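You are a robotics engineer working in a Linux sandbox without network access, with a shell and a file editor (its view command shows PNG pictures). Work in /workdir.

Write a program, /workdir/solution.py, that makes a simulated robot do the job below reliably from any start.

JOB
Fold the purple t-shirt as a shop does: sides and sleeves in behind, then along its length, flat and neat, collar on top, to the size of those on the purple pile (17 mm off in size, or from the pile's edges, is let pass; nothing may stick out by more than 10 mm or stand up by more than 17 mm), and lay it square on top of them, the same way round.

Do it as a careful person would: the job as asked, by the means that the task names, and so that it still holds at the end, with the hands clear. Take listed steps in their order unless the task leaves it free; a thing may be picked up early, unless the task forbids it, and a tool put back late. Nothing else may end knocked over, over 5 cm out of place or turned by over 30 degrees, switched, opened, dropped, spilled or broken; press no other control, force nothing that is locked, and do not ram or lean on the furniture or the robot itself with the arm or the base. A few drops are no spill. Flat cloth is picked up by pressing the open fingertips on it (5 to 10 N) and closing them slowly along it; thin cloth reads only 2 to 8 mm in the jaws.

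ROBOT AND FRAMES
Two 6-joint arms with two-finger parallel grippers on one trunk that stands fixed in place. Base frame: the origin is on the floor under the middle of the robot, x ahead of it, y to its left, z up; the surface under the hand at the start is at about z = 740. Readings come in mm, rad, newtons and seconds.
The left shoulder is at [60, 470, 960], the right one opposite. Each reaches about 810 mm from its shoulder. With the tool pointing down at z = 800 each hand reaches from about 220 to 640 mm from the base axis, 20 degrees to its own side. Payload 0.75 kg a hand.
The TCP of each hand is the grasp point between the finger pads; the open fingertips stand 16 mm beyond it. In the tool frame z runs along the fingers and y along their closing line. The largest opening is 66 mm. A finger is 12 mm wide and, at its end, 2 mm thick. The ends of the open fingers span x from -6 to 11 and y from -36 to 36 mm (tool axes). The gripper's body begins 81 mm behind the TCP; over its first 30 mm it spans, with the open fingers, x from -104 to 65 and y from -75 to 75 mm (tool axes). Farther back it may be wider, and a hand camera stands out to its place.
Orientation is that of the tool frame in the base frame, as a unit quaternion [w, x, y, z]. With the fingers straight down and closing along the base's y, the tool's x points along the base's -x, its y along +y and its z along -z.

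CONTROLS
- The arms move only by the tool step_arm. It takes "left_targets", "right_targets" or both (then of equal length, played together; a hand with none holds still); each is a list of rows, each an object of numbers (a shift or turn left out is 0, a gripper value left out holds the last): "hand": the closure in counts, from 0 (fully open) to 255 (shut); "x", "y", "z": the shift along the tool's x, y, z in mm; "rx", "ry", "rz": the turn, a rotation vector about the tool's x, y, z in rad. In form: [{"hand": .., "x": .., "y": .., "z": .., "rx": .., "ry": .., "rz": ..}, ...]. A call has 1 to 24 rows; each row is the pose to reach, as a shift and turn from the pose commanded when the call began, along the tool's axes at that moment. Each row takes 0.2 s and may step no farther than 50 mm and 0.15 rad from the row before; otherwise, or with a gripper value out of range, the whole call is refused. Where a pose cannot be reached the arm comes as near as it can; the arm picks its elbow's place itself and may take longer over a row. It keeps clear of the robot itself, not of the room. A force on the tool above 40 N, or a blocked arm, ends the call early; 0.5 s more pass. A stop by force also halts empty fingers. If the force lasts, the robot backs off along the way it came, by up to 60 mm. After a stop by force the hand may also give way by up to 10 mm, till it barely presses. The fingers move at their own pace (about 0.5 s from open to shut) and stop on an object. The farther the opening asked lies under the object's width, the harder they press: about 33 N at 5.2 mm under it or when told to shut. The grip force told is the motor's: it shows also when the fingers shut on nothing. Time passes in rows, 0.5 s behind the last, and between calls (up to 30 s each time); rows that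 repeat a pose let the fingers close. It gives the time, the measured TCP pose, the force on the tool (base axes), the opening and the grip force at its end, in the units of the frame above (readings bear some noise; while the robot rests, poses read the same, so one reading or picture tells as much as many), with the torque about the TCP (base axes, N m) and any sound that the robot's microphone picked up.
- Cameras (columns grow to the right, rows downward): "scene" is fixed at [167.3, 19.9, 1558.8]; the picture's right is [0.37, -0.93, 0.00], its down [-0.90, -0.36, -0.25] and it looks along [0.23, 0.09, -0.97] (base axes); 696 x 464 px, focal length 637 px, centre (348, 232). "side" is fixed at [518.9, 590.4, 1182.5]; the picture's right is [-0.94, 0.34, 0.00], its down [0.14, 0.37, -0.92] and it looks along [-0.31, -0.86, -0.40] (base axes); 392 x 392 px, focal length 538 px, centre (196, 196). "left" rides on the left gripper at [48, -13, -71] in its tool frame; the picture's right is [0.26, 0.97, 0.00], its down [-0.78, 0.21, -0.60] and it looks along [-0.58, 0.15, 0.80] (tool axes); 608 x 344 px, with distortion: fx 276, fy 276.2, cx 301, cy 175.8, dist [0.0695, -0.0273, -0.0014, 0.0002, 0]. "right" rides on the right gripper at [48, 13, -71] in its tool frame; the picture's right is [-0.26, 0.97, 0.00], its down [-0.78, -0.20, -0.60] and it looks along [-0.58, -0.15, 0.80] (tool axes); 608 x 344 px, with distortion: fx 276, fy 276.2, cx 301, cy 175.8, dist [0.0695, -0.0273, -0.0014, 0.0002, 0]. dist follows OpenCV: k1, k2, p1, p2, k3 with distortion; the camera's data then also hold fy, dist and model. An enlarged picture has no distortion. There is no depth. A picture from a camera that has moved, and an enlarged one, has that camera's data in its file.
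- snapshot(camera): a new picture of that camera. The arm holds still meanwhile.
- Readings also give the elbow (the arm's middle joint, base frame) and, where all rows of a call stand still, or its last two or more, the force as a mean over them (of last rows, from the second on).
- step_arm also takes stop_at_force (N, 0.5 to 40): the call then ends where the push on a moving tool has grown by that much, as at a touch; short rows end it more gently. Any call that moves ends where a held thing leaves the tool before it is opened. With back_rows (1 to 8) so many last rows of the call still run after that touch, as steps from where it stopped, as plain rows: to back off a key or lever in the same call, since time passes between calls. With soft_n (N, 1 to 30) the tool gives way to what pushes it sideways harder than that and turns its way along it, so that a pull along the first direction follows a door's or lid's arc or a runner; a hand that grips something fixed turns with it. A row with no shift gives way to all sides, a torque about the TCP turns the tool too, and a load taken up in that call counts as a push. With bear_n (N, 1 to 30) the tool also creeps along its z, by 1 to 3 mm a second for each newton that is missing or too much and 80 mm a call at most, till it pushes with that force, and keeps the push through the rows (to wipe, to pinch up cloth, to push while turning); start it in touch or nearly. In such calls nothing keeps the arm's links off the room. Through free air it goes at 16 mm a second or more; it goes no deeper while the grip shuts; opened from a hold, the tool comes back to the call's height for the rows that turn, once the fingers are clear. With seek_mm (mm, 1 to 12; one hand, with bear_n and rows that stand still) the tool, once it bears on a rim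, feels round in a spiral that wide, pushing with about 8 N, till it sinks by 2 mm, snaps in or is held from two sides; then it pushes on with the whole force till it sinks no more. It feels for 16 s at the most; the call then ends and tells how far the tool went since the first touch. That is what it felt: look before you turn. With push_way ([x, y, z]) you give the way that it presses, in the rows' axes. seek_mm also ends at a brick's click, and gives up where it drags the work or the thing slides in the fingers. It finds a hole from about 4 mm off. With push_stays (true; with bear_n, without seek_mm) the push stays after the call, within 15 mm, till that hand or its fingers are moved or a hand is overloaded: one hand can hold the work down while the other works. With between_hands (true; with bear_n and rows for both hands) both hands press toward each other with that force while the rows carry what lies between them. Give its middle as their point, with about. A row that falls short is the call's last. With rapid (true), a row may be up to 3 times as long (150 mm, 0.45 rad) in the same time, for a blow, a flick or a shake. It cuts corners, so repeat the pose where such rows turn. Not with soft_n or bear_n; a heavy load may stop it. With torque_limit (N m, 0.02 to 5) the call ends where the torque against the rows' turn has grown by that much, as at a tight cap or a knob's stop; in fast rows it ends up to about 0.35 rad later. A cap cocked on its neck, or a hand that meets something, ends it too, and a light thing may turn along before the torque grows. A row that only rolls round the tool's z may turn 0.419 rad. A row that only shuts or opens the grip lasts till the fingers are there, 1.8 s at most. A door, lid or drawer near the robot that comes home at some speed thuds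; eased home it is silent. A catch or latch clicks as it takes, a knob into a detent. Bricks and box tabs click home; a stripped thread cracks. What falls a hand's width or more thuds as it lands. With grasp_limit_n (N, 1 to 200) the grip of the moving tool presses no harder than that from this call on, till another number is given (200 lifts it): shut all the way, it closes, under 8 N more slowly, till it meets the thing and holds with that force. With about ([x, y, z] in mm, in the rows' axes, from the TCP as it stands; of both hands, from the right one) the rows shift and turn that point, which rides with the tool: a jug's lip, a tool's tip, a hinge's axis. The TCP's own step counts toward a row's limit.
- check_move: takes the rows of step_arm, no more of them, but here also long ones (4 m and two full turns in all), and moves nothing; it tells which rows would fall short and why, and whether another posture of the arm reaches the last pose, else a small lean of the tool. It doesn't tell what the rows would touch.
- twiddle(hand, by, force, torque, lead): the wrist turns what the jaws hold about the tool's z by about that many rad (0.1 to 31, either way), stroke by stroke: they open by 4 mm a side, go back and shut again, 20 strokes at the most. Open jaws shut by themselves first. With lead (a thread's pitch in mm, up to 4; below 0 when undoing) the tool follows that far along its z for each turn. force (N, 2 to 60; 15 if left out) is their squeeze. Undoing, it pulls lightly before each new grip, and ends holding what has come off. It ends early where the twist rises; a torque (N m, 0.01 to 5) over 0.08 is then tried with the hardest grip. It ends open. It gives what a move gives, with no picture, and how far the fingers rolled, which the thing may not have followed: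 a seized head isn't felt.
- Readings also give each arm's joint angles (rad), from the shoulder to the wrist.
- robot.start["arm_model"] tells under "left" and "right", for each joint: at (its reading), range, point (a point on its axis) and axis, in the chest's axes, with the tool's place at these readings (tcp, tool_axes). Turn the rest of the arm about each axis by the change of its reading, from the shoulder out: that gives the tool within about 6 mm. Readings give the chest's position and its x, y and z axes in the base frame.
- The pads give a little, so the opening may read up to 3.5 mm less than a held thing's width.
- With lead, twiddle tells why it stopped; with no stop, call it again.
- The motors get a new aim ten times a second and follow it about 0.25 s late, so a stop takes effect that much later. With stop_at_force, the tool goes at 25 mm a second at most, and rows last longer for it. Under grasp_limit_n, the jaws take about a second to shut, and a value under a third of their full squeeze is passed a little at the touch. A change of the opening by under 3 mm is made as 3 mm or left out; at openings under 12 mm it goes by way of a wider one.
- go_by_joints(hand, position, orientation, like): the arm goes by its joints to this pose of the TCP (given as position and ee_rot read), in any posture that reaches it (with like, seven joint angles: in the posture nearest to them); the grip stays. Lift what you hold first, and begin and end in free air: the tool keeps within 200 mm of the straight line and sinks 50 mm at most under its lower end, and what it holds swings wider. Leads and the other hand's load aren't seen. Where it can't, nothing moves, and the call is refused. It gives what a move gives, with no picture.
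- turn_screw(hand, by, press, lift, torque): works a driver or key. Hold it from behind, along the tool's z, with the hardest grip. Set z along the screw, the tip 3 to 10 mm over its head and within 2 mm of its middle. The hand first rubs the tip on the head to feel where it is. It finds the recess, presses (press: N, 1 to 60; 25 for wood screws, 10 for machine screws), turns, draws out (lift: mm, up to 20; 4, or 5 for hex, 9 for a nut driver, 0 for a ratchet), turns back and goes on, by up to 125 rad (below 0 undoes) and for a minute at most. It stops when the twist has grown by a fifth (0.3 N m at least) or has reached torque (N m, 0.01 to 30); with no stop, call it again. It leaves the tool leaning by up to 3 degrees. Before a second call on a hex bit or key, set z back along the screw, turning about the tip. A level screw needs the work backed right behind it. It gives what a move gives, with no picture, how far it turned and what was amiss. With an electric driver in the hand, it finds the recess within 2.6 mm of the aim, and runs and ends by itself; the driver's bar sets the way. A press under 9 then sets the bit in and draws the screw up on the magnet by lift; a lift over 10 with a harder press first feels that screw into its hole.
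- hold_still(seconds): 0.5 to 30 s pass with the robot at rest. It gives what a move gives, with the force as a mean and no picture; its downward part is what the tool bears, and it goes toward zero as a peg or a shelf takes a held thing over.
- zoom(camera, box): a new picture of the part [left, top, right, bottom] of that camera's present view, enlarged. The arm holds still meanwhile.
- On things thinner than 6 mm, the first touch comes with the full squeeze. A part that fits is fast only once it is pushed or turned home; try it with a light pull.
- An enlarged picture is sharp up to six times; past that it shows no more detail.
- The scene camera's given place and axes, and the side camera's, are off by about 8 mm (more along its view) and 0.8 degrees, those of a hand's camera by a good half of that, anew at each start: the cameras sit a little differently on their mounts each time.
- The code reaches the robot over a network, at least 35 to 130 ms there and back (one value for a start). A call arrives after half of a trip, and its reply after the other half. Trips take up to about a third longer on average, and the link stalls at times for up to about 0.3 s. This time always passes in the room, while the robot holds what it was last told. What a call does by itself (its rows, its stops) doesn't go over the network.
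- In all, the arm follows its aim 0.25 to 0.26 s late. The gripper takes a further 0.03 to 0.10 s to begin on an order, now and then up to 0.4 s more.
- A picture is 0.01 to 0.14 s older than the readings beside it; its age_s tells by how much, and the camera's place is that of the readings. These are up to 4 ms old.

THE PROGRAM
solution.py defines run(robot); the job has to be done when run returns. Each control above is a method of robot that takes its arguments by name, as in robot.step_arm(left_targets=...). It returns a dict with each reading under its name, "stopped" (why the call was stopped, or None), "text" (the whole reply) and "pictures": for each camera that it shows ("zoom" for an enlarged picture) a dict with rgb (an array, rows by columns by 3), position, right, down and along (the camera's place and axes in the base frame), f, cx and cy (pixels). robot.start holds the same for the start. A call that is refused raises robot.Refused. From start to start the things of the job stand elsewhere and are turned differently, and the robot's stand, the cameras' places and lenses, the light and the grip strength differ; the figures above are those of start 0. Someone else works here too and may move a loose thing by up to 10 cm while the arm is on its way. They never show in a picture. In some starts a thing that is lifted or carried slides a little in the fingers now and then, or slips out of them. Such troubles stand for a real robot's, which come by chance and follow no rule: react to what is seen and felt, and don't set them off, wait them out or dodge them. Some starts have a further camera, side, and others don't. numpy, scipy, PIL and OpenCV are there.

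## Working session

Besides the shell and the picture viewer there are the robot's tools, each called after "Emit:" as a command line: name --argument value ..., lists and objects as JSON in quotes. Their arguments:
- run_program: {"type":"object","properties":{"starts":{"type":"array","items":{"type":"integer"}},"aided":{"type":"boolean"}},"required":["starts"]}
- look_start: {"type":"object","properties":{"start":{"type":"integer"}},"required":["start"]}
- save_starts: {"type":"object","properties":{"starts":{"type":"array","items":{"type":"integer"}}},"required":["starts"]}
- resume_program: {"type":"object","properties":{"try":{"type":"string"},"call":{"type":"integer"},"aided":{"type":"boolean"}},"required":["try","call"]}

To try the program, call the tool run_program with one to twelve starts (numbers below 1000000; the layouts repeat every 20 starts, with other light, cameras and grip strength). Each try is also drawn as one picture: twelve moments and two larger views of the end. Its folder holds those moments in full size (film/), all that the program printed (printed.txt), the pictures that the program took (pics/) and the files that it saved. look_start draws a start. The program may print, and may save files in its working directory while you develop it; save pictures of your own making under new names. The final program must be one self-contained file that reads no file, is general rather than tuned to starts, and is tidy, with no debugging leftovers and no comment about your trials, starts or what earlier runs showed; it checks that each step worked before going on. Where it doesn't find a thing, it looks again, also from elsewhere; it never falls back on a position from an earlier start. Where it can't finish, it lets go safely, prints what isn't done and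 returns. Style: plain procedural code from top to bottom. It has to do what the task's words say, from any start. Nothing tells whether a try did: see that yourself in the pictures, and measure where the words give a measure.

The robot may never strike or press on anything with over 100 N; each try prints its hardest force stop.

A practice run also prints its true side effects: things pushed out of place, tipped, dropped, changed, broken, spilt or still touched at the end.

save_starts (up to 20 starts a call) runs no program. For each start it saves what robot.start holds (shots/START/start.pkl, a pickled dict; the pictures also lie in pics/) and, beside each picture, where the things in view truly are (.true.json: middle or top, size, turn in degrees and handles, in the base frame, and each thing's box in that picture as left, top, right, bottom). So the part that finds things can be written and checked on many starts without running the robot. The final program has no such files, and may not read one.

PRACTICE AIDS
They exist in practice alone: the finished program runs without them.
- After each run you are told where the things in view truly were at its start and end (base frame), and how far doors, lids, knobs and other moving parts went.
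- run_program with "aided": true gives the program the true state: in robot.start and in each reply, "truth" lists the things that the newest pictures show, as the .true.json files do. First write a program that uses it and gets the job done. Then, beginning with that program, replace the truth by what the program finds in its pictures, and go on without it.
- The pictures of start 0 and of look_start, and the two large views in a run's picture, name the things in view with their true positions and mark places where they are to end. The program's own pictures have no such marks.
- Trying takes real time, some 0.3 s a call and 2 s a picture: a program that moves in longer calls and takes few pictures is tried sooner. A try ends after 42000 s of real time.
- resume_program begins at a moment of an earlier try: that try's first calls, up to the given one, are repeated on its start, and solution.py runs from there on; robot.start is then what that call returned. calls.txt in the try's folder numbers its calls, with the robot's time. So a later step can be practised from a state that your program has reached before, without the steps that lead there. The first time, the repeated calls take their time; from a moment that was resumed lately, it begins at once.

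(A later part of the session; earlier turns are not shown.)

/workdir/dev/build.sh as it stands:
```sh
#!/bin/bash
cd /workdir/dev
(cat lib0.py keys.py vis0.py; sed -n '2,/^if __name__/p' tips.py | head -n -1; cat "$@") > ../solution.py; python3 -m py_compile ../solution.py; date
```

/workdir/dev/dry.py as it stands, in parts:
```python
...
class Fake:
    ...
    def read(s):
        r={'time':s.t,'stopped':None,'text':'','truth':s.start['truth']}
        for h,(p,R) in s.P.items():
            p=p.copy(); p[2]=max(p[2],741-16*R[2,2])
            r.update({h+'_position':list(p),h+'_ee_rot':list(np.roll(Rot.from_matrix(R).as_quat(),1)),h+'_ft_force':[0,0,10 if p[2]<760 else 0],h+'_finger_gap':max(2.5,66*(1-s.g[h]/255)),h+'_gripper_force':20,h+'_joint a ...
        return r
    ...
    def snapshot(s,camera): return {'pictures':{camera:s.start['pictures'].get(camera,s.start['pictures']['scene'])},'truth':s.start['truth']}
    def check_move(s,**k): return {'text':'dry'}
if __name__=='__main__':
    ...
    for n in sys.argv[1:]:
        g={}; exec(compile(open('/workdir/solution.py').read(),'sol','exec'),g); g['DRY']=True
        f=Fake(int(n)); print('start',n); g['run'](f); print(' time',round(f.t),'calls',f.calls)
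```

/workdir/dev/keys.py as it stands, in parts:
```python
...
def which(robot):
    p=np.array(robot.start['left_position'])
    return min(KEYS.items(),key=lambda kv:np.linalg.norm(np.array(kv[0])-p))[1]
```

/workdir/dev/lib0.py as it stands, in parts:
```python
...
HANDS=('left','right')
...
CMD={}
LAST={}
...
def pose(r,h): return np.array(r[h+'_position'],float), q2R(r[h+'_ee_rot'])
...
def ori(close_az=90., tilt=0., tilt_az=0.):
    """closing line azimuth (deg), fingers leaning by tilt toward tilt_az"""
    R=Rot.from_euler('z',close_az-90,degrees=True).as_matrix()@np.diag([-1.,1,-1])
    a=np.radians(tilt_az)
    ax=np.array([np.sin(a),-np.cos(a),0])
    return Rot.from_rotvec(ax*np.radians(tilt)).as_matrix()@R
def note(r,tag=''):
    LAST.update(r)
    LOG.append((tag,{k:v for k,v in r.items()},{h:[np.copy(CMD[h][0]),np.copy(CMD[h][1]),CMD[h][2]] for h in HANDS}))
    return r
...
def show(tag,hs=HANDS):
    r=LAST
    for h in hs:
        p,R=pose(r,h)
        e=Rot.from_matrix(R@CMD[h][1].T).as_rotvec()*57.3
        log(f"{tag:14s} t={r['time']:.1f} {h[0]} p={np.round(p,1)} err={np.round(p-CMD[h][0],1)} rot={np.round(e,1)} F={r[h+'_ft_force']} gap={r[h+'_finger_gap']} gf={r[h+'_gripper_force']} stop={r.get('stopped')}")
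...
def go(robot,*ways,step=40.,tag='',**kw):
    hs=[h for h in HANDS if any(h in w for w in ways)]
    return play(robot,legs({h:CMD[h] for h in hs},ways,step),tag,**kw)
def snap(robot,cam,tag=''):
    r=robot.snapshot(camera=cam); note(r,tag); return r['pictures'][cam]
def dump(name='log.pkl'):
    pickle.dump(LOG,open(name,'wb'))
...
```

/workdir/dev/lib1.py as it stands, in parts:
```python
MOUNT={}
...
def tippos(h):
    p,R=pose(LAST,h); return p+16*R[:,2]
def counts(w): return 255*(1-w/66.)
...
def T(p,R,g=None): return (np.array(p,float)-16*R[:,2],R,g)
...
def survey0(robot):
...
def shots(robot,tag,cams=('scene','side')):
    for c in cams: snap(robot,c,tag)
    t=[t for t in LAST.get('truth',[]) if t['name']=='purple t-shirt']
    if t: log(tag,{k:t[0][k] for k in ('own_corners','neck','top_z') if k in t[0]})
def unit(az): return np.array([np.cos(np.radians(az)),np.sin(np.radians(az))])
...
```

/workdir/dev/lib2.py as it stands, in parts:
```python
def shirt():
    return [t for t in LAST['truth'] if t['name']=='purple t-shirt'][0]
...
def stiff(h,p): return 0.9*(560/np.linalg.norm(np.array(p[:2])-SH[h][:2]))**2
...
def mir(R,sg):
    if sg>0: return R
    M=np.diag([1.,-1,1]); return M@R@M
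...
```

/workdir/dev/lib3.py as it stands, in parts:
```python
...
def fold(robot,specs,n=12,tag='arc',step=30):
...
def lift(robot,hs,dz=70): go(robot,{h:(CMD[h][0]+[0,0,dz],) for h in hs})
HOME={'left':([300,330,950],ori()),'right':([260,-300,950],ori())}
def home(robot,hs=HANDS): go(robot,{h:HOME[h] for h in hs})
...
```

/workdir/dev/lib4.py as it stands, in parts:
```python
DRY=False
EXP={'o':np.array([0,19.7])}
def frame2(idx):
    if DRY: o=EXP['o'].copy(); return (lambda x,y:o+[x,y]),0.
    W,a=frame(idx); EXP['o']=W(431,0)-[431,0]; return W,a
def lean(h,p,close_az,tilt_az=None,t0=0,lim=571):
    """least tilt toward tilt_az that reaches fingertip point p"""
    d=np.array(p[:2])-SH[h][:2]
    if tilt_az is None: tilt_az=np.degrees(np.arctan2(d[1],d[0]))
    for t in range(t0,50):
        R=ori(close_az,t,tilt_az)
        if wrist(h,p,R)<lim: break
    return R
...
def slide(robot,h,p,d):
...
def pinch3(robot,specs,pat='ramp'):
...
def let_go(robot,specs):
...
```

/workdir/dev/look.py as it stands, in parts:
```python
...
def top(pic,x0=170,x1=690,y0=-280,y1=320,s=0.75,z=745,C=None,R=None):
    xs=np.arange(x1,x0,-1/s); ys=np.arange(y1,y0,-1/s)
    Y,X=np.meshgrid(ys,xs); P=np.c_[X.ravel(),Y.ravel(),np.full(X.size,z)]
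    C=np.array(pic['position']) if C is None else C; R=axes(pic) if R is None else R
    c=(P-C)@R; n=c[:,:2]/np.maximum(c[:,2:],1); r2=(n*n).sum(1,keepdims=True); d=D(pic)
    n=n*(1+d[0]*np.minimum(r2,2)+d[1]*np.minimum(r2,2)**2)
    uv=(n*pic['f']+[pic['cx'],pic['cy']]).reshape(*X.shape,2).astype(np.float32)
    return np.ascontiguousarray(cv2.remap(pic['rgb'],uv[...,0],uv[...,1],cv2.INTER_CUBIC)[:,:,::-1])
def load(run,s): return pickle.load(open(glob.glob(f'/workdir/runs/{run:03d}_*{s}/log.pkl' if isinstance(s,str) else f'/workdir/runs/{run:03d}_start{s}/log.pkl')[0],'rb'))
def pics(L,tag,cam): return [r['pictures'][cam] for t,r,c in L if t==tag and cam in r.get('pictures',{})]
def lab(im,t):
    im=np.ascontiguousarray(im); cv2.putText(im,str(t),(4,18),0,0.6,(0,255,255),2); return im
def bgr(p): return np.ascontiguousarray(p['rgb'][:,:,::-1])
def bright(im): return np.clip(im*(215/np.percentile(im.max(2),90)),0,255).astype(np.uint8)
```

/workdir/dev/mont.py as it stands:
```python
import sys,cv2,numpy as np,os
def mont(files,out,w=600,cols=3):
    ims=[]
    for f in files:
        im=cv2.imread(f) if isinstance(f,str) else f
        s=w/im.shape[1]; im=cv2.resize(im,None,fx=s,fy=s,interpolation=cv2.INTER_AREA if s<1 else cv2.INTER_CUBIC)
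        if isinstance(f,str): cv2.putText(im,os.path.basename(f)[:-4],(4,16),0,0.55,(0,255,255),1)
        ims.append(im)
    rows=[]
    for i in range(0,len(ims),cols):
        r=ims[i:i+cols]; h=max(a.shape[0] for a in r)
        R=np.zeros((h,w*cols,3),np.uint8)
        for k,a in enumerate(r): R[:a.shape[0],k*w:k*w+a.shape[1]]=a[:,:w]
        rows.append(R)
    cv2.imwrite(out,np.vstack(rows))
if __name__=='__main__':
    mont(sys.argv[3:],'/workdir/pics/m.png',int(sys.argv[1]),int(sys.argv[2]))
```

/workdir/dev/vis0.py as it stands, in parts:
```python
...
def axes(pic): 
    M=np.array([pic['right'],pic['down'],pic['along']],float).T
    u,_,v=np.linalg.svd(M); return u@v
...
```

```bash
cd /workdir/dev; cat > v.py <<'E'
from look import *
ims=[]
for s in (0,1,3,5,10):
    L=load(10,s)
    for tag in ('dragged','after'):
        for p in pics(L,tag,'scene')[:2]: ims.append(lab(bright(top(p,170,720,-340,380,0.6)),f'{s} {tag}'))
mont(ims,'../pics/m.png',380,4)
E
python3 v.py
```

```text
(no output)
```

View /workdir/pics/m.png

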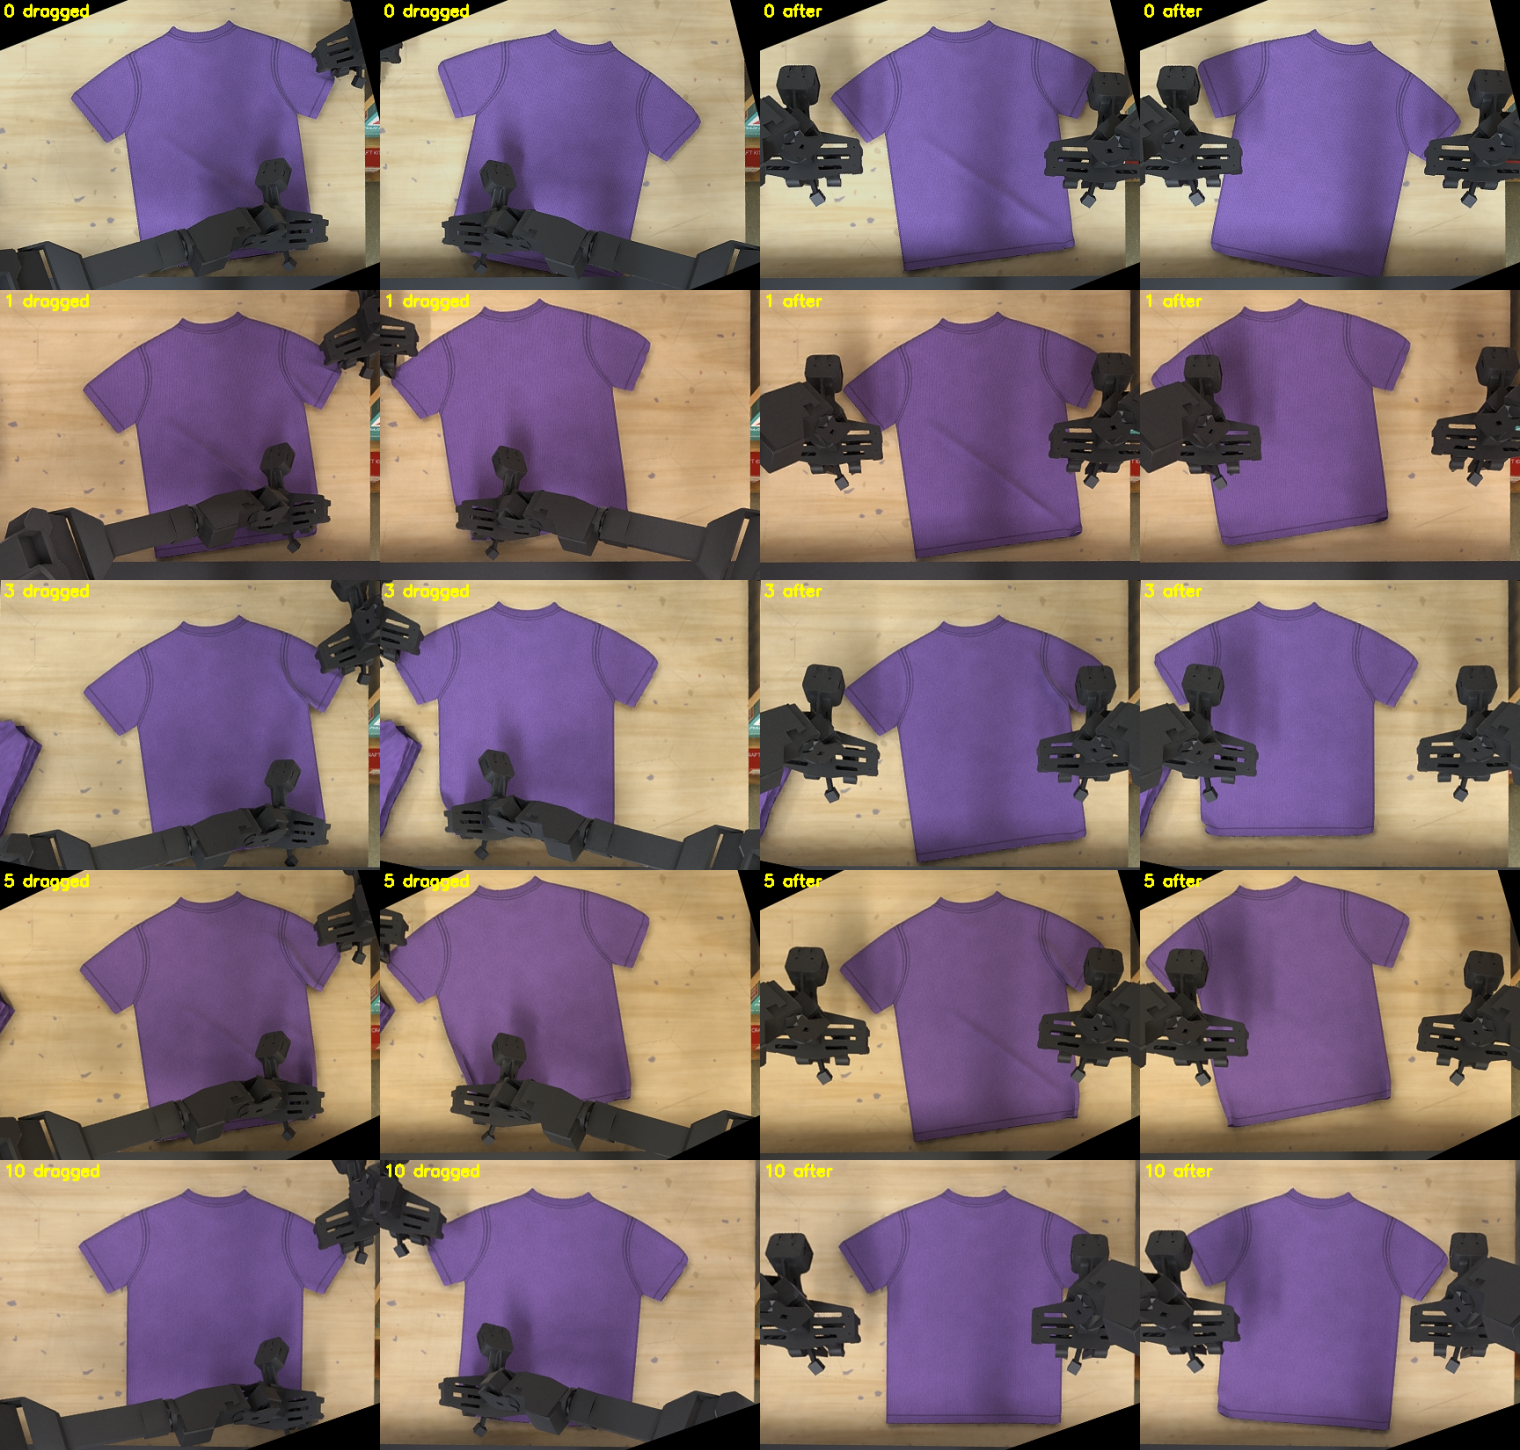

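```bash
cd /workdir/runs; for s in 0 1 3 5 10; do echo == $s; grep -E "^frame|^moved|^corner|^dragged +t|^closed" 010_start$s/out.txt | cut -c1-120 | head -9; grep "^dragged {" 010_start$s/out.txt | head -1 | cut -c1-200; done
```

```text
== 0
frame [ 0.  19.5] 0.0 0.2
moved [35. 58.] wanted [34. 62.]
frame [32.2 79.7] -0.3 2.0
corner left [231.  -97.1] off [-2.  -9.1]
corner right [ 569.4 -178.9] off [-5.6 -3.9]
closed         t=21.2 l p=[239.8 -88.4 756.3] err=[-2.3 -4.3 19.4] rot=[-0.3 -0.6 -0.5] F=[5.6, -21.4, 3.7] gap=2.4 gf=6
closed         t=21.2 r p=[ 571.6 -167.2  757.6] err=[ 5.5  2.  14.1] rot=[ 1.  -0.5 -0.3] F=[-2.2, -2.5, 12.6] gap=2.0 
dragged        t=24.1 l p=[ 244.1 -208.3  781.9] err=[ 4.9  2.6 18.4] rot=[ 0.5 -0.4 -0.3] F=[-1.7, 4.4, 3.8] gap=2.4 gf
dragged        t=24.1 r p=[ 559.9 -263.7  758.8] err=[-11.8  36.8  -9.1] rot=[0.6 0.8 5.5] F=[22.2, 17.8, -5.9] gap=2.0 
dragged {'own_corners': [[249.0, -213.0, 769.0], [191.0, 91.0, 743.0], [526.0, 220.0, 742.0], [567.0, -263.0, 742.0]], 'neck': [641.0, -21.0, 742.0], 'top_z': 775.0}
== 1
frame [ 0.  19.5] 0.0 0.2
moved [35. 58.] wanted [34. 62.]
frame [33.6 75.1] 0.4 3.4
corner left [239.6 -90.5] off [1.6 0.5]
corner right [ 572.7 -179.7] off [-5.3 -7.7]
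closed         t=20.8 l p=[258.2 -84.7 756.2] err=[15.7 -0.1 12.5] rot=[-0.4 -1.3  0.9] F=[-1.4, 9.0, 13.4] gap=2.3 gf=2
closed         t=20.8 r p=[ 573.5 -172.4  757.8] err=[ 0.9  8.4 14.5] rot=[ 1.1 -0.8  0.4] F=[-13.1, -6.4, 12.4] gap=2.1
dragged        t=23.6 l p=[ 264.4 -207.3  761.9] err=[ 6.6  3.  -1. ] rot=[ 0.8 -0.9 -0.2] F=[-0.2, 0.9, 4.7] gap=2.1 gf
dragged        t=23.6 r p=[ 560.4 -268.   759. ] err=[-13.3  41.3  -8.8] rot=[0.4 0.6 7. ] F=[25.6, 19.8, -9.2] gap=2.1 
dragged {'own_corners': [[258.0, -219.0, 752.0], [196.0, 84.0, 742.0], [530.0, 216.0, 742.0], [569.0, -264.0, 742.0]], 'neck': [646.0, -23.0, 742.0], 'top_z': 756.0}
== 3
frame [ 0.  19.5] 0.0 0.2
moved [34. 51.] wanted [34. 62.]
frame [32.8 70.5] 0.5 6.9
corner left [244.6 -86.2] off [4.6 9.8]
corner right [ 567.9 -183.5] off [-6.1 -8.5]
closed         t=20.3 l p=[258.1 -85.9 760.3] err=[ 8.5 -4.3 16.6] rot=[-1.2 -1.   0.5] F=[-5.7, 17.5, 15.4] gap=2.1 gf=
closed         t=20.3 r p=[ 570.5 -175.3  758.4] err=[ 1.9  8.4 14.8] rot=[ 0.8 -0.9  0.3] F=[-9.0, -3.7, 12.2] gap=1.6 
dragged        t=22.8 l p=[ 261.8 -208.2  762.8] err=[ 4.2  2.1 -0.1] rot=[ 1.  -0.1 -0.2] F=[-6.1, 14.8, 7.6] gap=1.8 g
dragged        t=22.8 r p=[ 560.6 -277.2  759.5] err=[-10.2  33.6  -8.4] rot=[0.1 0.6 5.9] F=[22.8, 16.7, -8.9] gap=1.6 
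dragged {'own_corners': [[252.0, -228.0, 752.0], [191.0, 76.0, 742.0], [523.0, 211.0, 743.0], [570.0, -274.0, 742.0]], 'neck': [644.0, -27.0, 742.0], 'top_z': 757.0}
== 5
frame [ 0.  19.5] 0.0 0.2
moved [35. 57.] wanted [34. 62.]
frame [32.6 81.8] -0.5 2.2
corner left [237.1 -88.6] off [ 4.1 -1.6]
corner right [ 568.6 -183.4] off [-5.4 -8.4]
closed         t=21.3 l p=[256.5 -77.1 759.1] err=[  1.7 -11.7  15.4] rot=[-2.1 -1.3 -0.4] F=[6.2, -20.1, 11.0] gap=2.2 
closed         t=21.3 r p=[ 573.4 -172.5  757.4] err=[ 6.2  3.5 13.8] rot=[ 1.2 -0.8 -0.4] F=[-16.8, -11.2, 14.1] gap=2.
dragged        t=23.8 l p=[ 262.3 -207.6  762.8] err=[ 6.3  2.7 -0.1] rot=[ 1.  -0.4  0.1] F=[-7.2, 15.4, 8.6] gap=2.1 g
dragged        t=23.8 r p=[ 561.5 -267.7  759.1] err=[-12.1  48.8  -8.8] rot=[0.8 0.2 6.6] F=[24.3, 21.6, -5.9] gap=2.1 
dragged {'own_corners': [[248.0, -215.0, 751.0], [200.0, 84.0, 745.0], [534.0, 216.0, 742.0], [570.0, -264.0, 742.0]], 'neck': [650.0, -25.0, 742.0], 'top_z': 760.0}
== 10
frame [ 0.  19.5] 0.0 0.2
moved [36. 71.] wanted [34. 77.]
frame [35.  85.1] 0.3 7.5
corner left [244.  -77.4] off [1.  4.6]
corner right [ 568.1 -167.4] off [-6.9 -6.4]
closed         t=21.6 l p=[250.9 -74.8 760.1] err=[ -0.9 -13.2  16. ] rot=[-1.9 -1.3 -0.7] F=[4.9, -21.2, 11.5] gap=1.5 
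closed         t=21.6 r p=[ 572.  -155.   758.1] err=[ 6.1  2.8 14.9] rot=[ 0.9 -1.  -0.1] F=[-0.7, -1.2, 12.3] gap=2.0 
dragged        t=24.9 l p=[ 255.3 -206.3  763.2] err=[0. 0. 0.] rot=[0. 0. 0.] F=[-5.1, 9.5, 0.7] gap=0.0 gf=25.3 stop=s
dragged        t=24.9 r p=[ 561.4 -268.4  759.1] err=[0. 0. 0.] rot=[0. 0. 0.] F=[3.9, 2.5, -0.1] gap=1.9 gf=29.2 stop=s
dragged {'own_corners': [[237.0, -191.0, 742.0], [231.0, 138.0, 742.0], [575.0, 226.0, 742.0], [571.0, -266.0, 742.0]], 'neck': [663.0, -26.0, 742.0], 'top_z': 748.0}
```

```bash
cd /workdir/dev; cat > v.py <<'E'
from look import *
ims=[]
def crop(p,h):
    a=bright(bgr(p)); return a[20:230,170:440]
for s in (0,1,2,3,8):
    L=load(10,s)
    for tag,h,i in (('press','left',0),('closed','left',0),('dragged','left',0),('released','left',0),('closed','right',0),('released','right',0)):
        P=pics(L,tag,h)
        if len(P)>i: ims.append(lab(crop(P[i],h),f'{s} {tag}'))
mont(ims,'../pics/m.png',260,6)
E
python3 v.py
```

```text
(no output)
```

View /workdir/pics/m.png

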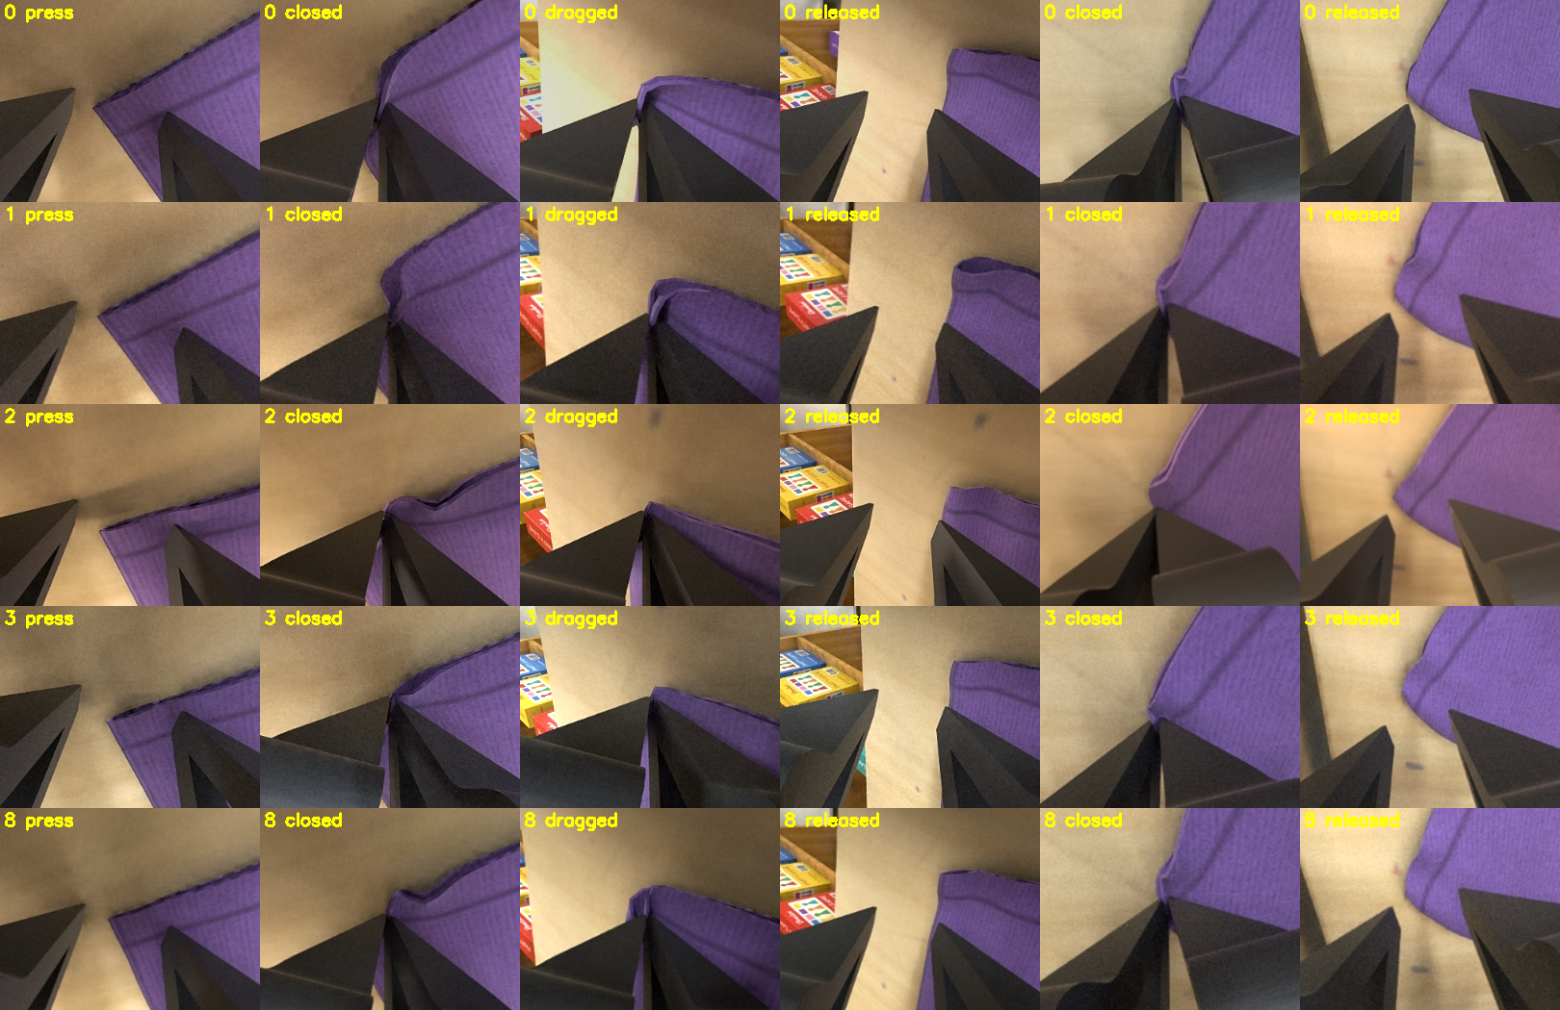

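```bash
cd /workdir
cd dev; python3 - <<'E'
from look import *
L=load(8,1)
t,r,c=L[-1]; print(t,r['time']); 
for t,r,c in L[-2:]:
  for x in r['truth']: print(x)
print(c)
E
tail -3 ../runs/008_start1/calls.txt; head -3 ../runs/008_start1/out.txt; python3 - <<'E'
import pickle,numpy as np
s=pickle.load(open('/workdir/shots/1/start.pkl','rb')); m=s['arm_model']['left']
for k in m: print(k,np.round(m[k],3).tolist())
E
```

```text
118 92.9 s step_arm
119 93.0 s snapshot
120 93.0 s snapshot
mount left [ 49.2 -13.8 -67. ] 0.4
mount right [ 45.3  11.2 -66.1] 4.0
start {'own_corners': [[200.0, -147.0, 742.0], [200.0, 186.0, 742.0], [546.0, 272.0, 743.0], [546.0, -232.0, 743.0]], 'neck': [634.0, 20.0, 742.0], 'top_z': 748.0}
at [0.411, 0.358, 0.0, 1.394, -0.001, 1.405, 0.407]
range [[-3.054, 3.054], [-1.815, 1.222], [0.0, 0.0], [0.035, 3.107], [-3.054, 3.054], [-1.833, 2.199], [-3.054, 3.054]]
point [[60.0, 470.0, -48.1], [60.0, 470.0, 0.0], [60.0, 470.0, 0.0], [207.5, 405.7, 260.1], [387.8, 327.1, 224.1], [478.0, 287.8, 206.0], [476.5, 288.5, 101.3]]
axis [[0.0, 0.0, -1.0], [0.4, 0.917, 0.0], [0.0, 0.0, 0.0], [0.4, 0.917, 0.0], [-0.902, 0.393, 0.18], [0.4, 0.917, 0.001], [0.014, -0.007, 1.0]]Traceback (most recent call last):
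  File "<stdin>", line 3, in <module>
KeyError: 'time'
Traceback (most recent call last):
  File "<stdin>", line 3, in <module>
numpy._core._exceptions._UFuncOutputCastingError: Cannot cast ufunc 'multiply' output from dtype('float64') to dtype('bool') with casting rule 'same_kind'
```

```bash
cd /workdir/dev; python3 - <<'E'
from look import *
L=load(8,1)
for t,r,c in L[-3:]:
  print(t,list(r.keys())[:6])
for x in L[-2][1]['truth']: print(x)
print(L[-1][2])
E
```

```text
 ['stopped', 'text', 'time', 'left_position', 'left_ee_rot', 'left_ft_force']
end ['stopped', 'text', 'taken', 'truth', 'pictures']
end ['stopped', 'text', 'taken', 'truth', 'pictures']
{'name': 'purple t-shirt', 'centre': [517.0, -4.0, 751.0], 'corners': [[636.0, 86.0, 759.0], [424.0, 91.0, 754.0], [435.0, -107.0, 762.0], [636.0, -97.0, 756.0]], 'top_z': 777.0, 'own_corners': [[645.0, -87.0, 750.0], [632.0, 61.0, 745.0], [538.0, -48.0, 756.0], [518.0, 26.0, 750.0]], 'lies_open': 0.3, 'neck': [621.0, 2.0, 742.0]}
{'name': 'folded purple t-shirt', 'centre': [449.0, 488.0, 771.0], 'size': [189.0, 229.0, 21.0], 'yaw': -88.0, 'tilt': 0, 'foot_top_z': [761.0, 782.0]}
{'name': 'folded purple t-shirt', 'centre': [460.0, 482.0, 750.0], 'size': [189.0, 229.0, 21.0], 'yaw': -90.0, 'tilt': 0, 'foot_top_z': [738.0, 762.0]}
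{'left': [array([300., 330., 950.]), array([[-1.00000000e+00,  5.12652041e-16,  9.21297619e-17],
       [ 5.02277877e-16,  1.00000000e+00,  1.37329544e-16],
       [-7.59019474e-17,  2.02029042e-16, -1.00000000e+00]]), 139.0909090909091], 'right': [array([ 260., -300.,  950.]), array([[-1.00000000e+00, -1.64767385e-16,  9.55138409e-18],
       [-8.73850362e-17,  1.00000000e+00,  9.38033626e-17],
       [ 2.06028795e-17, -4.06444518e-17, -1.00000000e+00]]), 139.0909090909091]}
```

```bash
cd /workdir/dev; cat > lib5.py <<'E'
def thing(name,top=True):
    return max([t for t in LAST['truth'] if t['name']==name],key=lambda t:t['centre'][2])
def resume_init(robot,mount):
    LAST.update(robot.start)
    for h in HANDS:
        CMD[h]=[np.array(HOME[h][0],float),HOME[h][1],counts(30)]
    r=robot.hold_still(seconds=0.5); note(r)
    for h in HANDS:
        if DRY: CMD[h][:2]=pose(r,h)
        pic=snap(robot,h,'init'); MOUNT[h]=(np.array(mount[h]),pose(r,h)[1].T@axes(pic))
def fix(robot,goals,tag='fix',zw=0,tol=2.5):
    e={h:(np.array(p,float)-tippos(h))*[1,1,zw] for h,p in goals.items()}
    if max(np.linalg.norm(v) for v in e.values())>tol and not LAST['stopped']:
        go(robot,{h:(CMD[h][0]+np.clip(v,-20,20),) for h,v in e.items()},step=15,tag=tag)
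    show(tag,goals)
def side5(robot,sg,idx,dh=25,azh=122,d=16,yc=45,hh=0.75,half=(91,91),keep=0.5,z1=(752,754),out=14):
    own,cross=HANDS if sg>0 else HANDS[::-1]; M=np.array([1,sg])
    W,ang=frame2(idx); dl=np.array([234,85*sg])-W(200,166.5*sg)
    if sg*dl[1]<-8 or dl[0]>8:
        u=dl/np.linalg.norm(dl); first=len(idx)==5
        slide(robot,cross,W(435,0)+u*(135 if first else 55),dl); home(robot); shots(robot,'slid'); W,ang=frame2(idx)
    a=sg*ang; oc=shirt()['own_corners']
    hem=dict(E=W(200,166.5*sg),az=sg*(azh+a),caz=sg*(135+a),d=dh,w=dh+10,R=mir(ori(azh+a),sg),h=0.85,keep=keep,z1=z1[0])
    if not DRY: hem['E']=np.array(oc[1 if sg>0 else 0][:2])
    az=75
    sl=dict(E=W(546,252*sg),caz=sg*(75+a),az=sg*(az+a),d=d,w=d+10,h=hh,z1=z1[1],keep=keep)
    if not DRY: sl['E']=np.array(oc[2 if sg>0 else 3][:2])
    sl['R']=mir(lean('left',[*(sl['E']*M),730],az+a,az+a-90),sg)
    sp={cross:hem,own:sl}; pinch3(robot,sp,'limit')
    mh=np.array([200,166.5])-unit(azh)*(dh-2); ms=np.array([546,252.])-unit(az)*(d-2); o=np.array([34.,yc])
    for h,s,m,hf in ((cross,hem,mh,half[0]),(own,sl,ms,half[1])):
        s['q0']=(o+m)*M+s['off']*0.7; s['p1']=(o+[m[0],2*hf-m[1]])*M+s['off']*0.7; s['dir']=np.array([0,-sg]); s['out']=out
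    hem['Rq']=mir(lean('right',[*(hem['q0']*M),750],92,86),sg); sl['Rq']=mir(lean('left',[*(sl['q0']*M),750],az,az-90),sg)
    hem['R1']=mir(lean('right',[*(hem['p1']*M),750],82,88,t0=25),sg); sl['R1']=mir(lean('left',[*(sl['p1']*M),754],85,-32,t0=15),sg)
    go(robot,{h:T([*s['p0'],750],s['R']) for h,s in sp.items()},{h:T([*s['q0'],750],s['Rq']) for h,s in sp.items()},step=28); show('dragged')
    fix(robot,{h:[*s['q0'],750] for h,s in sp.items()}); shots(robot,'dragged')
    for s in sp.values(): s['p0']=s['q0']; s['R']=s['Rq']
    EXP['o']=o*M; fold(robot,sp); fix(robot,{h:[*s['p1'],750] for h,s in sp.items()}); shots(robot,'fixed')
    let_go(robot,sp); home(robot); shots(robot,'side%d'%sg)
def strip_slide(robot,x=255):
    if DRY: neck=EXP['o']+[634,0]
    else: neck=np.array(shirt()['neck'][:2])
    dl=np.array([x+434,0])-neck; u=dl/np.linalg.norm(dl)
    slide(robot,'right',neck-[200,0]+u*60,dl); home(robot); shots(robot,'strip')
def Tf(pt,R,w,sg=1): return T(np.array(pt,float)-sg*R[:,1]*(w/2+1),R,counts(w))
ALL=('scene','side','left')
def scoop(robot,E,v,depth=32,tilt=58,w=56,pin=None):
    az=np.degrees(np.arctan2(v[1],v[0])); R=ori(az,tilt,az+180)
    if pin is not None:
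        go(robot,{'right':T([*pin,830],lean('right',[*pin,740],az+80-180*(az>100)),counts(40))},{'right':T([*pin,785],lean('right',[*pin,740],az+80-180*(az>100)))})
        go(robot,{'right':(CMD['right'][0]-[0,0,42],),'n':3}); show('pinned',['right'])
    a=E+v*22
    go(robot,{'left':Tf([*a,830],R,w)},{'left':Tf([*a,765],R,w)}); shots(robot,'hover',ALL)
    go(robot,{'left':Tf([*a,741-7/stiff('left',a)],R,w),'n':3}); show('down',['left']); shots(robot,'down',ALL)
    go(robot,{'left':(CMD['left'][0]-np.r_[v*(22+depth+8),0],)},step=12); show('under',['left']); shots(robot,'under',ALL)
    CMD['left'][2]=255
    go(robot,{'left':(CMD['left'][0]+R[:,1]*(w/2-4)*0.45+[0,0,7/stiff('left',a)],),'n':4},{'n':2},grasp_limit_n=30); show('closed',['left']); shots(robot,'closed',ALL)
    if pin is not None: lift(robot,['right'],90); home(robot,['right'])
def turn_over(robot,az0,Pc,psi,L=168,drag=25,tilt=62):
    v=unit(psi+90); az=psi+90; p=tippos('left')
    go(robot,{'left':T([*(p[:2]-unit(az0)*50),742+L*0.75],ori(az0,25,az0+180))},step=30); shots(robot,'up1',ALL)
    go(robot,{'left':T([*(p[:2]-unit(az0)*20),800+L+25],ori(az0))},step=30); show('up',['left']); shots(robot,'up2',ALL)
    far=Pc+v*(94.5+drag)
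    go(robot,{'left':T([*far,800+L+15],ori(az))},step=35); show('over',['left']); shots(robot,'over',ALL)
    ways=[]
    for k in range(0,9):
        a=np.pi/2*k/8; ways.append({'left':T([*(far-v*L*np.sin(a)**1.35),800+(L-18)*np.cos(a)**1.35],ori(az,tilt*min(1,k/7),az))})
    go(robot,*ways[:5],step=28); shots(robot,'laymid',ALL)
    end=Pc+v*(94.5-L); R=ori(az,tilt,az)
    go(robot,*ways[5:],{'left':T([*end,798],R)},step=25); fix(robot,{'left':[*end,796]},zw=1); shots(robot,'laid',ALL)
    go(robot,{'left':(CMD['left'][0]+R[:,1]*13,None,counts(34)),'n':3}); shots(robot,'open',ALL)
    go(robot,{'left':(CMD['left'][0]+R[:,1]*0-np.r_[v*55,0],)},step=15); go(robot,{'left':(CMD['left'][0]+np.r_[-v*20,90],)}); shots(robot,'out',ALL)
    go(robot,{'left':([Pc[0]-10,Pc[1]-30,1000],ori(90,30,180),0)}); shots(robot,'look',ALL)
    go(robot,{'left':([330,100,950],ori(),0)}); shots(robot,'final',('scene','side'))
E
cat > e9.py <<'E'
def run(robot):
    try:
        if 'time' not in robot.start or robot.start['time']>5 or DRY==2:
            resume_init(robot,{'left':[49.2,-13.8,-67.],'right':[45.3,11.2,-66.1]})
            scoop(robot,np.array([530,88.]),unit(90),pin=np.array([530,0.]))
            turn_over(robot,90,np.array([449,488.]),2)
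            return
        v=which(robot); survey0(robot); shots(robot,'start',('scene',))
        P={0:dict(),1:dict(dh=24,azh=125,d=15),6:dict(dh=26,azh=118,keep=1),7:dict(d=18,hh=0.65),16:dict(half=(86,94),z1=(748,750)),3:dict(half=(86,94),out=24,hh=0.85)}[v]
        side5(robot,-1,(0,1,2,3,4),**P); side5(robot,1,(1,2,4),**P); strip_slide(robot)
    finally: dump()
E
sed -i "s/g\['DRY'\]=True/g['DRY']=int(os.environ.get('DRY',1))/" dry.py
sed -i "s/    def check_move/    def hold_still(s,**k): return s.read()\n    def check_move/" dry.py
./build.sh lib1.py lib2.py lib3.py lib4.py lib5.py e9.py; python3 dry.py 1; DRY=2 python3 dry.py 1
```

```text
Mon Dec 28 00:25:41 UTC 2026
start 1
  call 11 side5>pinch3 left to [238. -79. 728.] err 0 jmargin 0.12 wrist 578 q6 1.23 clear -4
  call 12 side5>pinch3 left to [242. -73. 728.] err 0 jmargin 0.13 wrist 576 q6 1.21 clear -3
  call 25 side5>pinch3 right to [238.  79. 728.] err 0 jmargin 0.12 wrist 578 q6 1.23 clear -4
  call 26 side5>pinch3 right to [242.  73. 728.] err 0 jmargin 0.13 wrist 576 q6 1.21 clear -3
 time 66 calls 36
start 1
  call 9 turn_over left to [530. -12. 868.] err 10 jmargin 0.01 wrist 620 q6 0.85 clear 38
  call 10 turn_over left to [530.  18. 993.] err 66 jmargin 0.06 wrist 698 q6 1.49 clear 216
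  call 11 turn_over left to [445. 607. 983.] err 49 jmargin 0.16 wrist 674 q6 1.41 clear 231
 time 36 calls 18
```

```bash
cd /workdir/dev; python3 - <<'E'
s=open('lib5.py').read()
s=s.replace("""T([*(p[:2]-unit(az0)*50),742+L*0.75],ori(az0,25,az0+180))""","""T([*(p[:2]+[-30,30]),742+L*0.75],ori(az0,35,az0+195))""")
s=s.replace("""T([*(p[:2]-unit(az0)*20),800+L+25],ori(az0))""","""T([*(p[:2]+[-80,150]),800+L+15],ori(az0,12,az0+200))""")
open('lib5.py','w').write(s)
E
./build.sh lib1.py lib2.py lib3.py lib4.py lib5.py e9.py; DRY=2 python3 dry.py 1
```

```text
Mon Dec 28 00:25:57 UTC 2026
start 1
 time 35 calls 18
```

Emit:
resume_program --try "008_start1" --call 118 --aided true

```text
start 1: the program ran to its end; ended at 134 s after 60 calls; force stops 0; side effects: none; picture: runs/011_start1/film.png
truly, at the start (base frame, mm): purple t-shirt middle [431.0, 20.0, 742.0], its own corners (two of the hem, then the upper outer ends) [[200.0, -147.0, 742.0], [200.0, 186.0, 742.0], [546.0, 272.0, 743.0], [546.0, -232.0, 743.0]], the middle of its top edge [634.0, 20.0, 742.0], 100% lying open; folded purple t-shirt middle [449.0, 488.0, 771.0], turned -88.0 degrees; folded purple t-shirt middle [460.0, 482.0, 750.0], turned -90.0 degrees
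truly, at the end (base frame, mm): purple t-shirt middle [439.0, 465.0, 794.0], its own corners (two of the hem, then the upper outer ends) [[536.0, 573.0, 783.0], [549.0, 399.0, 789.0], [453.0, 509.0, 804.0], [473.0, 457.0, 783.0]], the middle of its top edge [532.0, 464.0, 789.0], 27% lying open; confetti tube middle [570.0, -474.0, 845.0], turned -95.0 degrees; folded purple t-shirt middle [449.0, 488.0, 771.0], turned -88.0 degrees; folded purple t-shirt middle [460.0, 482.0, 750.0], turned -90.0 degrees
```

Emit:
run_program --starts '[0,1,3,6,7,16]' --aided true

```text
start 0: the program ran to its end; ended at 70 s after 97 calls; force stops 0; side effects: none; picture: runs/012_start0/film.png
truly, at the start (base frame, mm): purple t-shirt middle [431.0, 20.0, 742.0], its own corners (two of the hem, then the upper outer ends) [[200.0, -147.0, 742.0], [200.0, 186.0, 742.0], [546.0, 272.0, 743.0], [546.0, -232.0, 743.0]], the middle of its top edge [634.0, 20.0, 742.0], 100% lying open; folded purple t-shirt middle [380.0, 494.0, 771.0], turned -59.0 degrees; folded purple t-shirt middle [392.0, 489.0, 750.0], turned -62.0 degrees
truly, at the end (base frame, mm): purple t-shirt middle [460.0, -42.0, 747.0], its own corners (two of the hem, then the upper outer ends) [[242.0, -86.0, 749.0], [241.0, 33.0, 767.0], [542.0, -64.0, 755.0], [565.0, -2.0, 751.0]], the middle of its top edge [661.0, -46.0, 742.0], 59% lying open; folded purple t-shirt middle [380.0, 494.0, 771.0], turned -59.0 degrees; folded purple t-shirt middle [392.0, 489.0, 750.0], turned -62.0 degrees

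start 1: the program ran to its end; ended at 77 s after 98 calls; force stops 0; side effects: none; picture: runs/012_start1/film.png
truly, at the start (base frame, mm): purple t-shirt middle [431.0, 20.0, 742.0], its own corners (two of the hem, then the upper outer ends) [[200.0, -147.0, 742.0], [200.0, 186.0, 742.0], [546.0, 272.0, 743.0], [546.0, -232.0, 743.0]], the middle of its top edge [634.0, 20.0, 742.0], 100% lying open; folded purple t-shirt middle [449.0, 488.0, 771.0], turned -88.0 degrees; folded purple t-shirt middle [460.0, 482.0, 750.0], turned -90.0 degrees
truly, at the end (base frame, mm): purple t-shirt middle [487.0, 12.0, 747.0], its own corners (two of the hem, then the upper outer ends) [[279.0, -6.0, 762.0], [278.0, 32.0, 754.0], [609.0, -38.0, 755.0], [606.0, 55.0, 757.0]], the middle of its top edge [682.0, 8.0, 742.0], 52% lying open; folded purple t-shirt middle [449.0, 488.0, 771.0], turned -88.0 degrees; folded purple t-shirt middle [460.0, 482.0, 750.0], turned -90.0 degrees; confetti tube middle [570.0, -474.0, 845.0], turned -95.0 degrees; confetti tube middle [575.0, -557.0, 845.0], turned -88.0 degrees

start 3: the program ran to its end; ended at 75 s after 97 calls; force stops 0; side effects: none; picture: runs/012_start3/film.png
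truly, at the start (base frame, mm): purple t-shirt middle [431.0, 20.0, 742.0], its own corners (two of the hem, then the upper outer ends) [[200.0, -147.0, 742.0], [200.0, 186.0, 742.0], [546.0, 272.0, 743.0], [546.0, -232.0, 743.0]], the middle of its top edge [634.0, 20.0, 742.0], 100% lying open; folded purple t-shirt middle [357.0, 418.0, 771.0], turned -108.0 degrees; confetti tube middle [570.0, -474.0, 845.0], turned -95.0 degrees; folded purple t-shirt middle [363.0, 409.0, 750.0], turned -111.0 degrees
truly, at the end (base frame, mm): purple t-shirt middle [487.0, 7.0, 747.0], its own corners (two of the hem, then the upper outer ends) [[269.0, 3.0, 755.0], [277.0, 29.0, 759.0], [595.0, -65.0, 761.0], [596.0, 49.0, 759.0]], the middle of its top edge [683.0, 7.0, 742.0], 49% lying open; folded purple t-shirt middle [357.0, 418.0, 771.0], turned -108.0 degrees; folded purple t-shirt middle [363.0, 409.0, 750.0], turned -111.0 degrees; confetti tube middle [570.0, -474.0, 845.0], turned -95.0 degrees; confetti tube middle [575.0, -557.0, 845.0], turned -88.0 degrees

start 6: the program ran to its end; ended at 80 s after 97 calls; force stops 0; side effects: none; picture: runs/012_start6/film.png
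truly, at the start (base frame, mm): purple t-shirt middle [431.0, 20.0, 742.0], its own corners (two of the hem, then the upper outer ends) [[200.0, -147.0, 742.0], [200.0, 186.0, 742.0], [546.0, 272.0, 743.0], [546.0, -232.0, 743.0]], the middle of its top edge [634.0, 20.0, 742.0], 100% lying open; folded purple t-shirt middle [321.0, 401.0, 771.0], turned -94.0 degrees; folded purple t-shirt middle [331.0, 388.0, 750.0], turned -97.0 degrees; confetti tube middle [570.0, -474.0, 845.0], turned -95.0 degrees
truly, at the end (base frame, mm): purple t-shirt middle [486.0, 12.0, 747.0], its own corners (two of the hem, then the upper outer ends) [[265.0, -23.0, 752.0], [279.0, 27.0, 754.0], [606.0, -32.0, 756.0], [594.0, 50.0, 756.0]], the middle of its top edge [682.0, 18.0, 742.0], 55% lying open; folded purple t-shirt middle [321.0, 401.0, 771.0], turned -94.0 degrees; folded purple t-shirt middle [331.0, 388.0, 750.0], turned -97.0 degrees; confetti tube middle [570.0, -474.0, 845.0], turned -95.0 degrees

start 7: the program ran to its end; ended at 75 s after 98 calls; force stops 0; side effects: none; picture: runs/012_start7/film.png
truly, at the start (base frame, mm): purple t-shirt middle [431.0, 20.0, 742.0], its own corners (two of the hem, then the upper outer ends) [[200.0, -147.0, 742.0], [200.0, 186.0, 742.0], [546.0, 272.0, 743.0], [546.0, -232.0, 743.0]], the middle of its top edge [634.0, 20.0, 742.0], 100% lying open; confetti tube middle [570.0, -474.0, 845.0], turned -95.0 degrees; folded purple t-shirt middle [378.0, 486.0, 771.0], turned -71.0 degrees
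truly, at the end (base frame, mm): purple t-shirt middle [485.0, -1.0, 747.0], its own corners (two of the hem, then the upper outer ends) [[266.0, -25.0, 756.0], [269.0, 42.0, 754.0], [594.0, -68.0, 767.0], [591.0, 40.0, 759.0]], the middle of its top edge [681.0, 12.0, 742.0], 49% lying open; folded purple t-shirt middle [378.0, 486.0, 771.0], turned -71.0 degrees; folded purple t-shirt middle [391.0, 485.0, 750.0], turned -73.0 degrees; confetti tube middle [570.0, -474.0, 845.0], turned -95.0 degrees

start 16: the program ran to its end; ended at 80 s after 98 calls; force stops 0; side effects: none; picture: runs/012_start16/film.png
truly, at the start (base frame, mm): purple t-shirt middle [431.0, 20.0, 742.0], its own corners (two of the hem, then the upper outer ends) [[200.0, -147.0, 742.0], [200.0, 186.0, 742.0], [546.0, 272.0, 743.0], [546.0, -232.0, 743.0]], the middle of its top edge [634.0, 20.0, 742.0], 100% lying open; folded purple t-shirt middle [376.0, 406.0, 771.0], turned -72.0 degrees; folded purple t-shirt middle [389.0, 406.0, 750.0], turned -75.0 degrees
truly, at the end (base frame, mm): purple t-shirt middle [489.0, 5.0, 746.0], its own corners (two of the hem, then the upper outer ends) [[276.0, -21.0, 749.0], [276.0, 21.0, 752.0], [600.0, -34.0, 763.0], [601.0, 42.0, 751.0]], the middle of its top edge [685.0, 10.0, 742.0], 55% lying open; folded purple t-shirt middle [376.0, 406.0, 771.0], turned -72.0 degrees; folded purple t-shirt middle [389.0, 406.0, 750.0], turned -75.0 degrees; confetti tube middle [570.0, -474.0, 845.0], turned -95.0 degrees; confetti tube middle [575.0, -557.0, 845.0], turned -88.0 degrees
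```

```bash
ls -lt --time-style=full-iso /workdir/runs | head -9
```

```text
total 268
drwxr-xr-x 4 agent agent 4096 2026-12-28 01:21:33.742434816 +0000 012_start6
drwxr-xr-x 4 agent agent 4096 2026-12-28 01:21:32.738434780 +0000 012_start1
drwxr-xr-x 4 agent agent 4096 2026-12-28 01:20:18.458432065 +0000 012_start16
drwxr-xr-x 4 agent agent 4096 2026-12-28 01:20:11.066431794 +0000 012_start3
drwxr-xr-x 4 agent agent 4096 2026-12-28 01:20:02.002431463 +0000 012_start7
drwxr-xr-x 4 agent agent 4096 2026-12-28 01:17:16.602425418 +0000 012_start0
drwxr-xr-x 4 agent agent 4096 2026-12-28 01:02:02.002391990 +0000 011_start1
drwxr-xr-x 4 agent agent 4096 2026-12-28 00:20:13.430300304 +0000 010_start4
```

```bash
cd /workdir/dev; cat > v.py <<'E'
from look import *
import sys
L=load(int(sys.argv[1]),int(sys.argv[2])); ims=[]
tags=sys.argv[3].split(',')
for tag in tags:
    for cam in ('scene','side','left'):
        P=pics(L,tag,cam)
        if not P: ims.append(np.zeros((240,360,3),np.uint8)); continue
        a=bright(bgr(P[-1]))
        if cam=='side': a=a[60:330]
        if cam=='left': a=a[:,50:560]
        ims.append(lab(cv2.resize(a,(390,262)),tag))
n=len(tags); ims=[ims[3*i+c] for k in range(0,n,4) for c in range(3) for i in range(k,min(n,k+4))]
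mont(ims,'../pics/m.png',390,4)
E
python3 v.py 11 1 under,closed,up1,up2,over,laymid,laid,look; cut -c1-150 ../runs/011_start1/out.txt | grep -v "{"; grep "^final" ../runs/011_start1/out.txt
```

```text
pinned         t=98.7 r p=[526.9  -4.8 767.4] err=[ 1.9  0.2 10. ] rot=[-0.2 -0.3 -0.2] F=[-12.3, -13.2, 8.9] gap=39.5 gf=0.0 stop=None
down           t=102.8 l p=[529.1 105.8 775.6] err=[-0.9 -2.4 10.2] rot=[-1.  1. -0.] F=[-16.5, 9.6, 13.9] gap=54.6 gf=0.0 stop=None
under          t=104.8 l p=[548.7  64.5 775.7] err=[18.7 18.3 10.3] rot=[-1.   0.   2.2] F=[-10.1, 11.9, 9.8] gap=55.4 gf=0.1 stop=None
closed         t=106.7 l p=[532.1  47.9 770.9] err=[ 2.1 -4.   6. ] rot=[-0.9  0.2  0.1] F=[3.0, -2.5, 1.5] gap=8.3 gf=16.4 stop=None
up             t=114.6 l p=[447.8 187.1 988.9] err=[-2.5 -0.5 -9.8] rot=[-0.3  1.7 -0.2] F=[2.3, -1.4, -6.3] gap=7.8 gf=15.1 stop=None
over           t=117.8 l p=[443.9 604.5 992.5] err=[-0.9 -2.9 -6.5] rot=[-1.8  0.4  0.1] F=[-10.4, -3.8, -3.6] gap=7.5 gf=14.9 stop=None
fix            t=123.9 l p=[452.  398.6 805.2] err=[-0.2 -3.6  2.2] rot=[-1.2  0.6 -0.2] F=[-3.3, 1.2, 4.6] gap=7.3 gf=13.8 stop=None
final {'own_corners': [[536.0, 573.0, 783.0], [549.0, 399.0, 789.0], [453.0, 509.0, 804.0], [473.0, 457.0, 783.0]], 'neck': [532.0, 464.0, 789.0], 'top_z': 827.0}
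```

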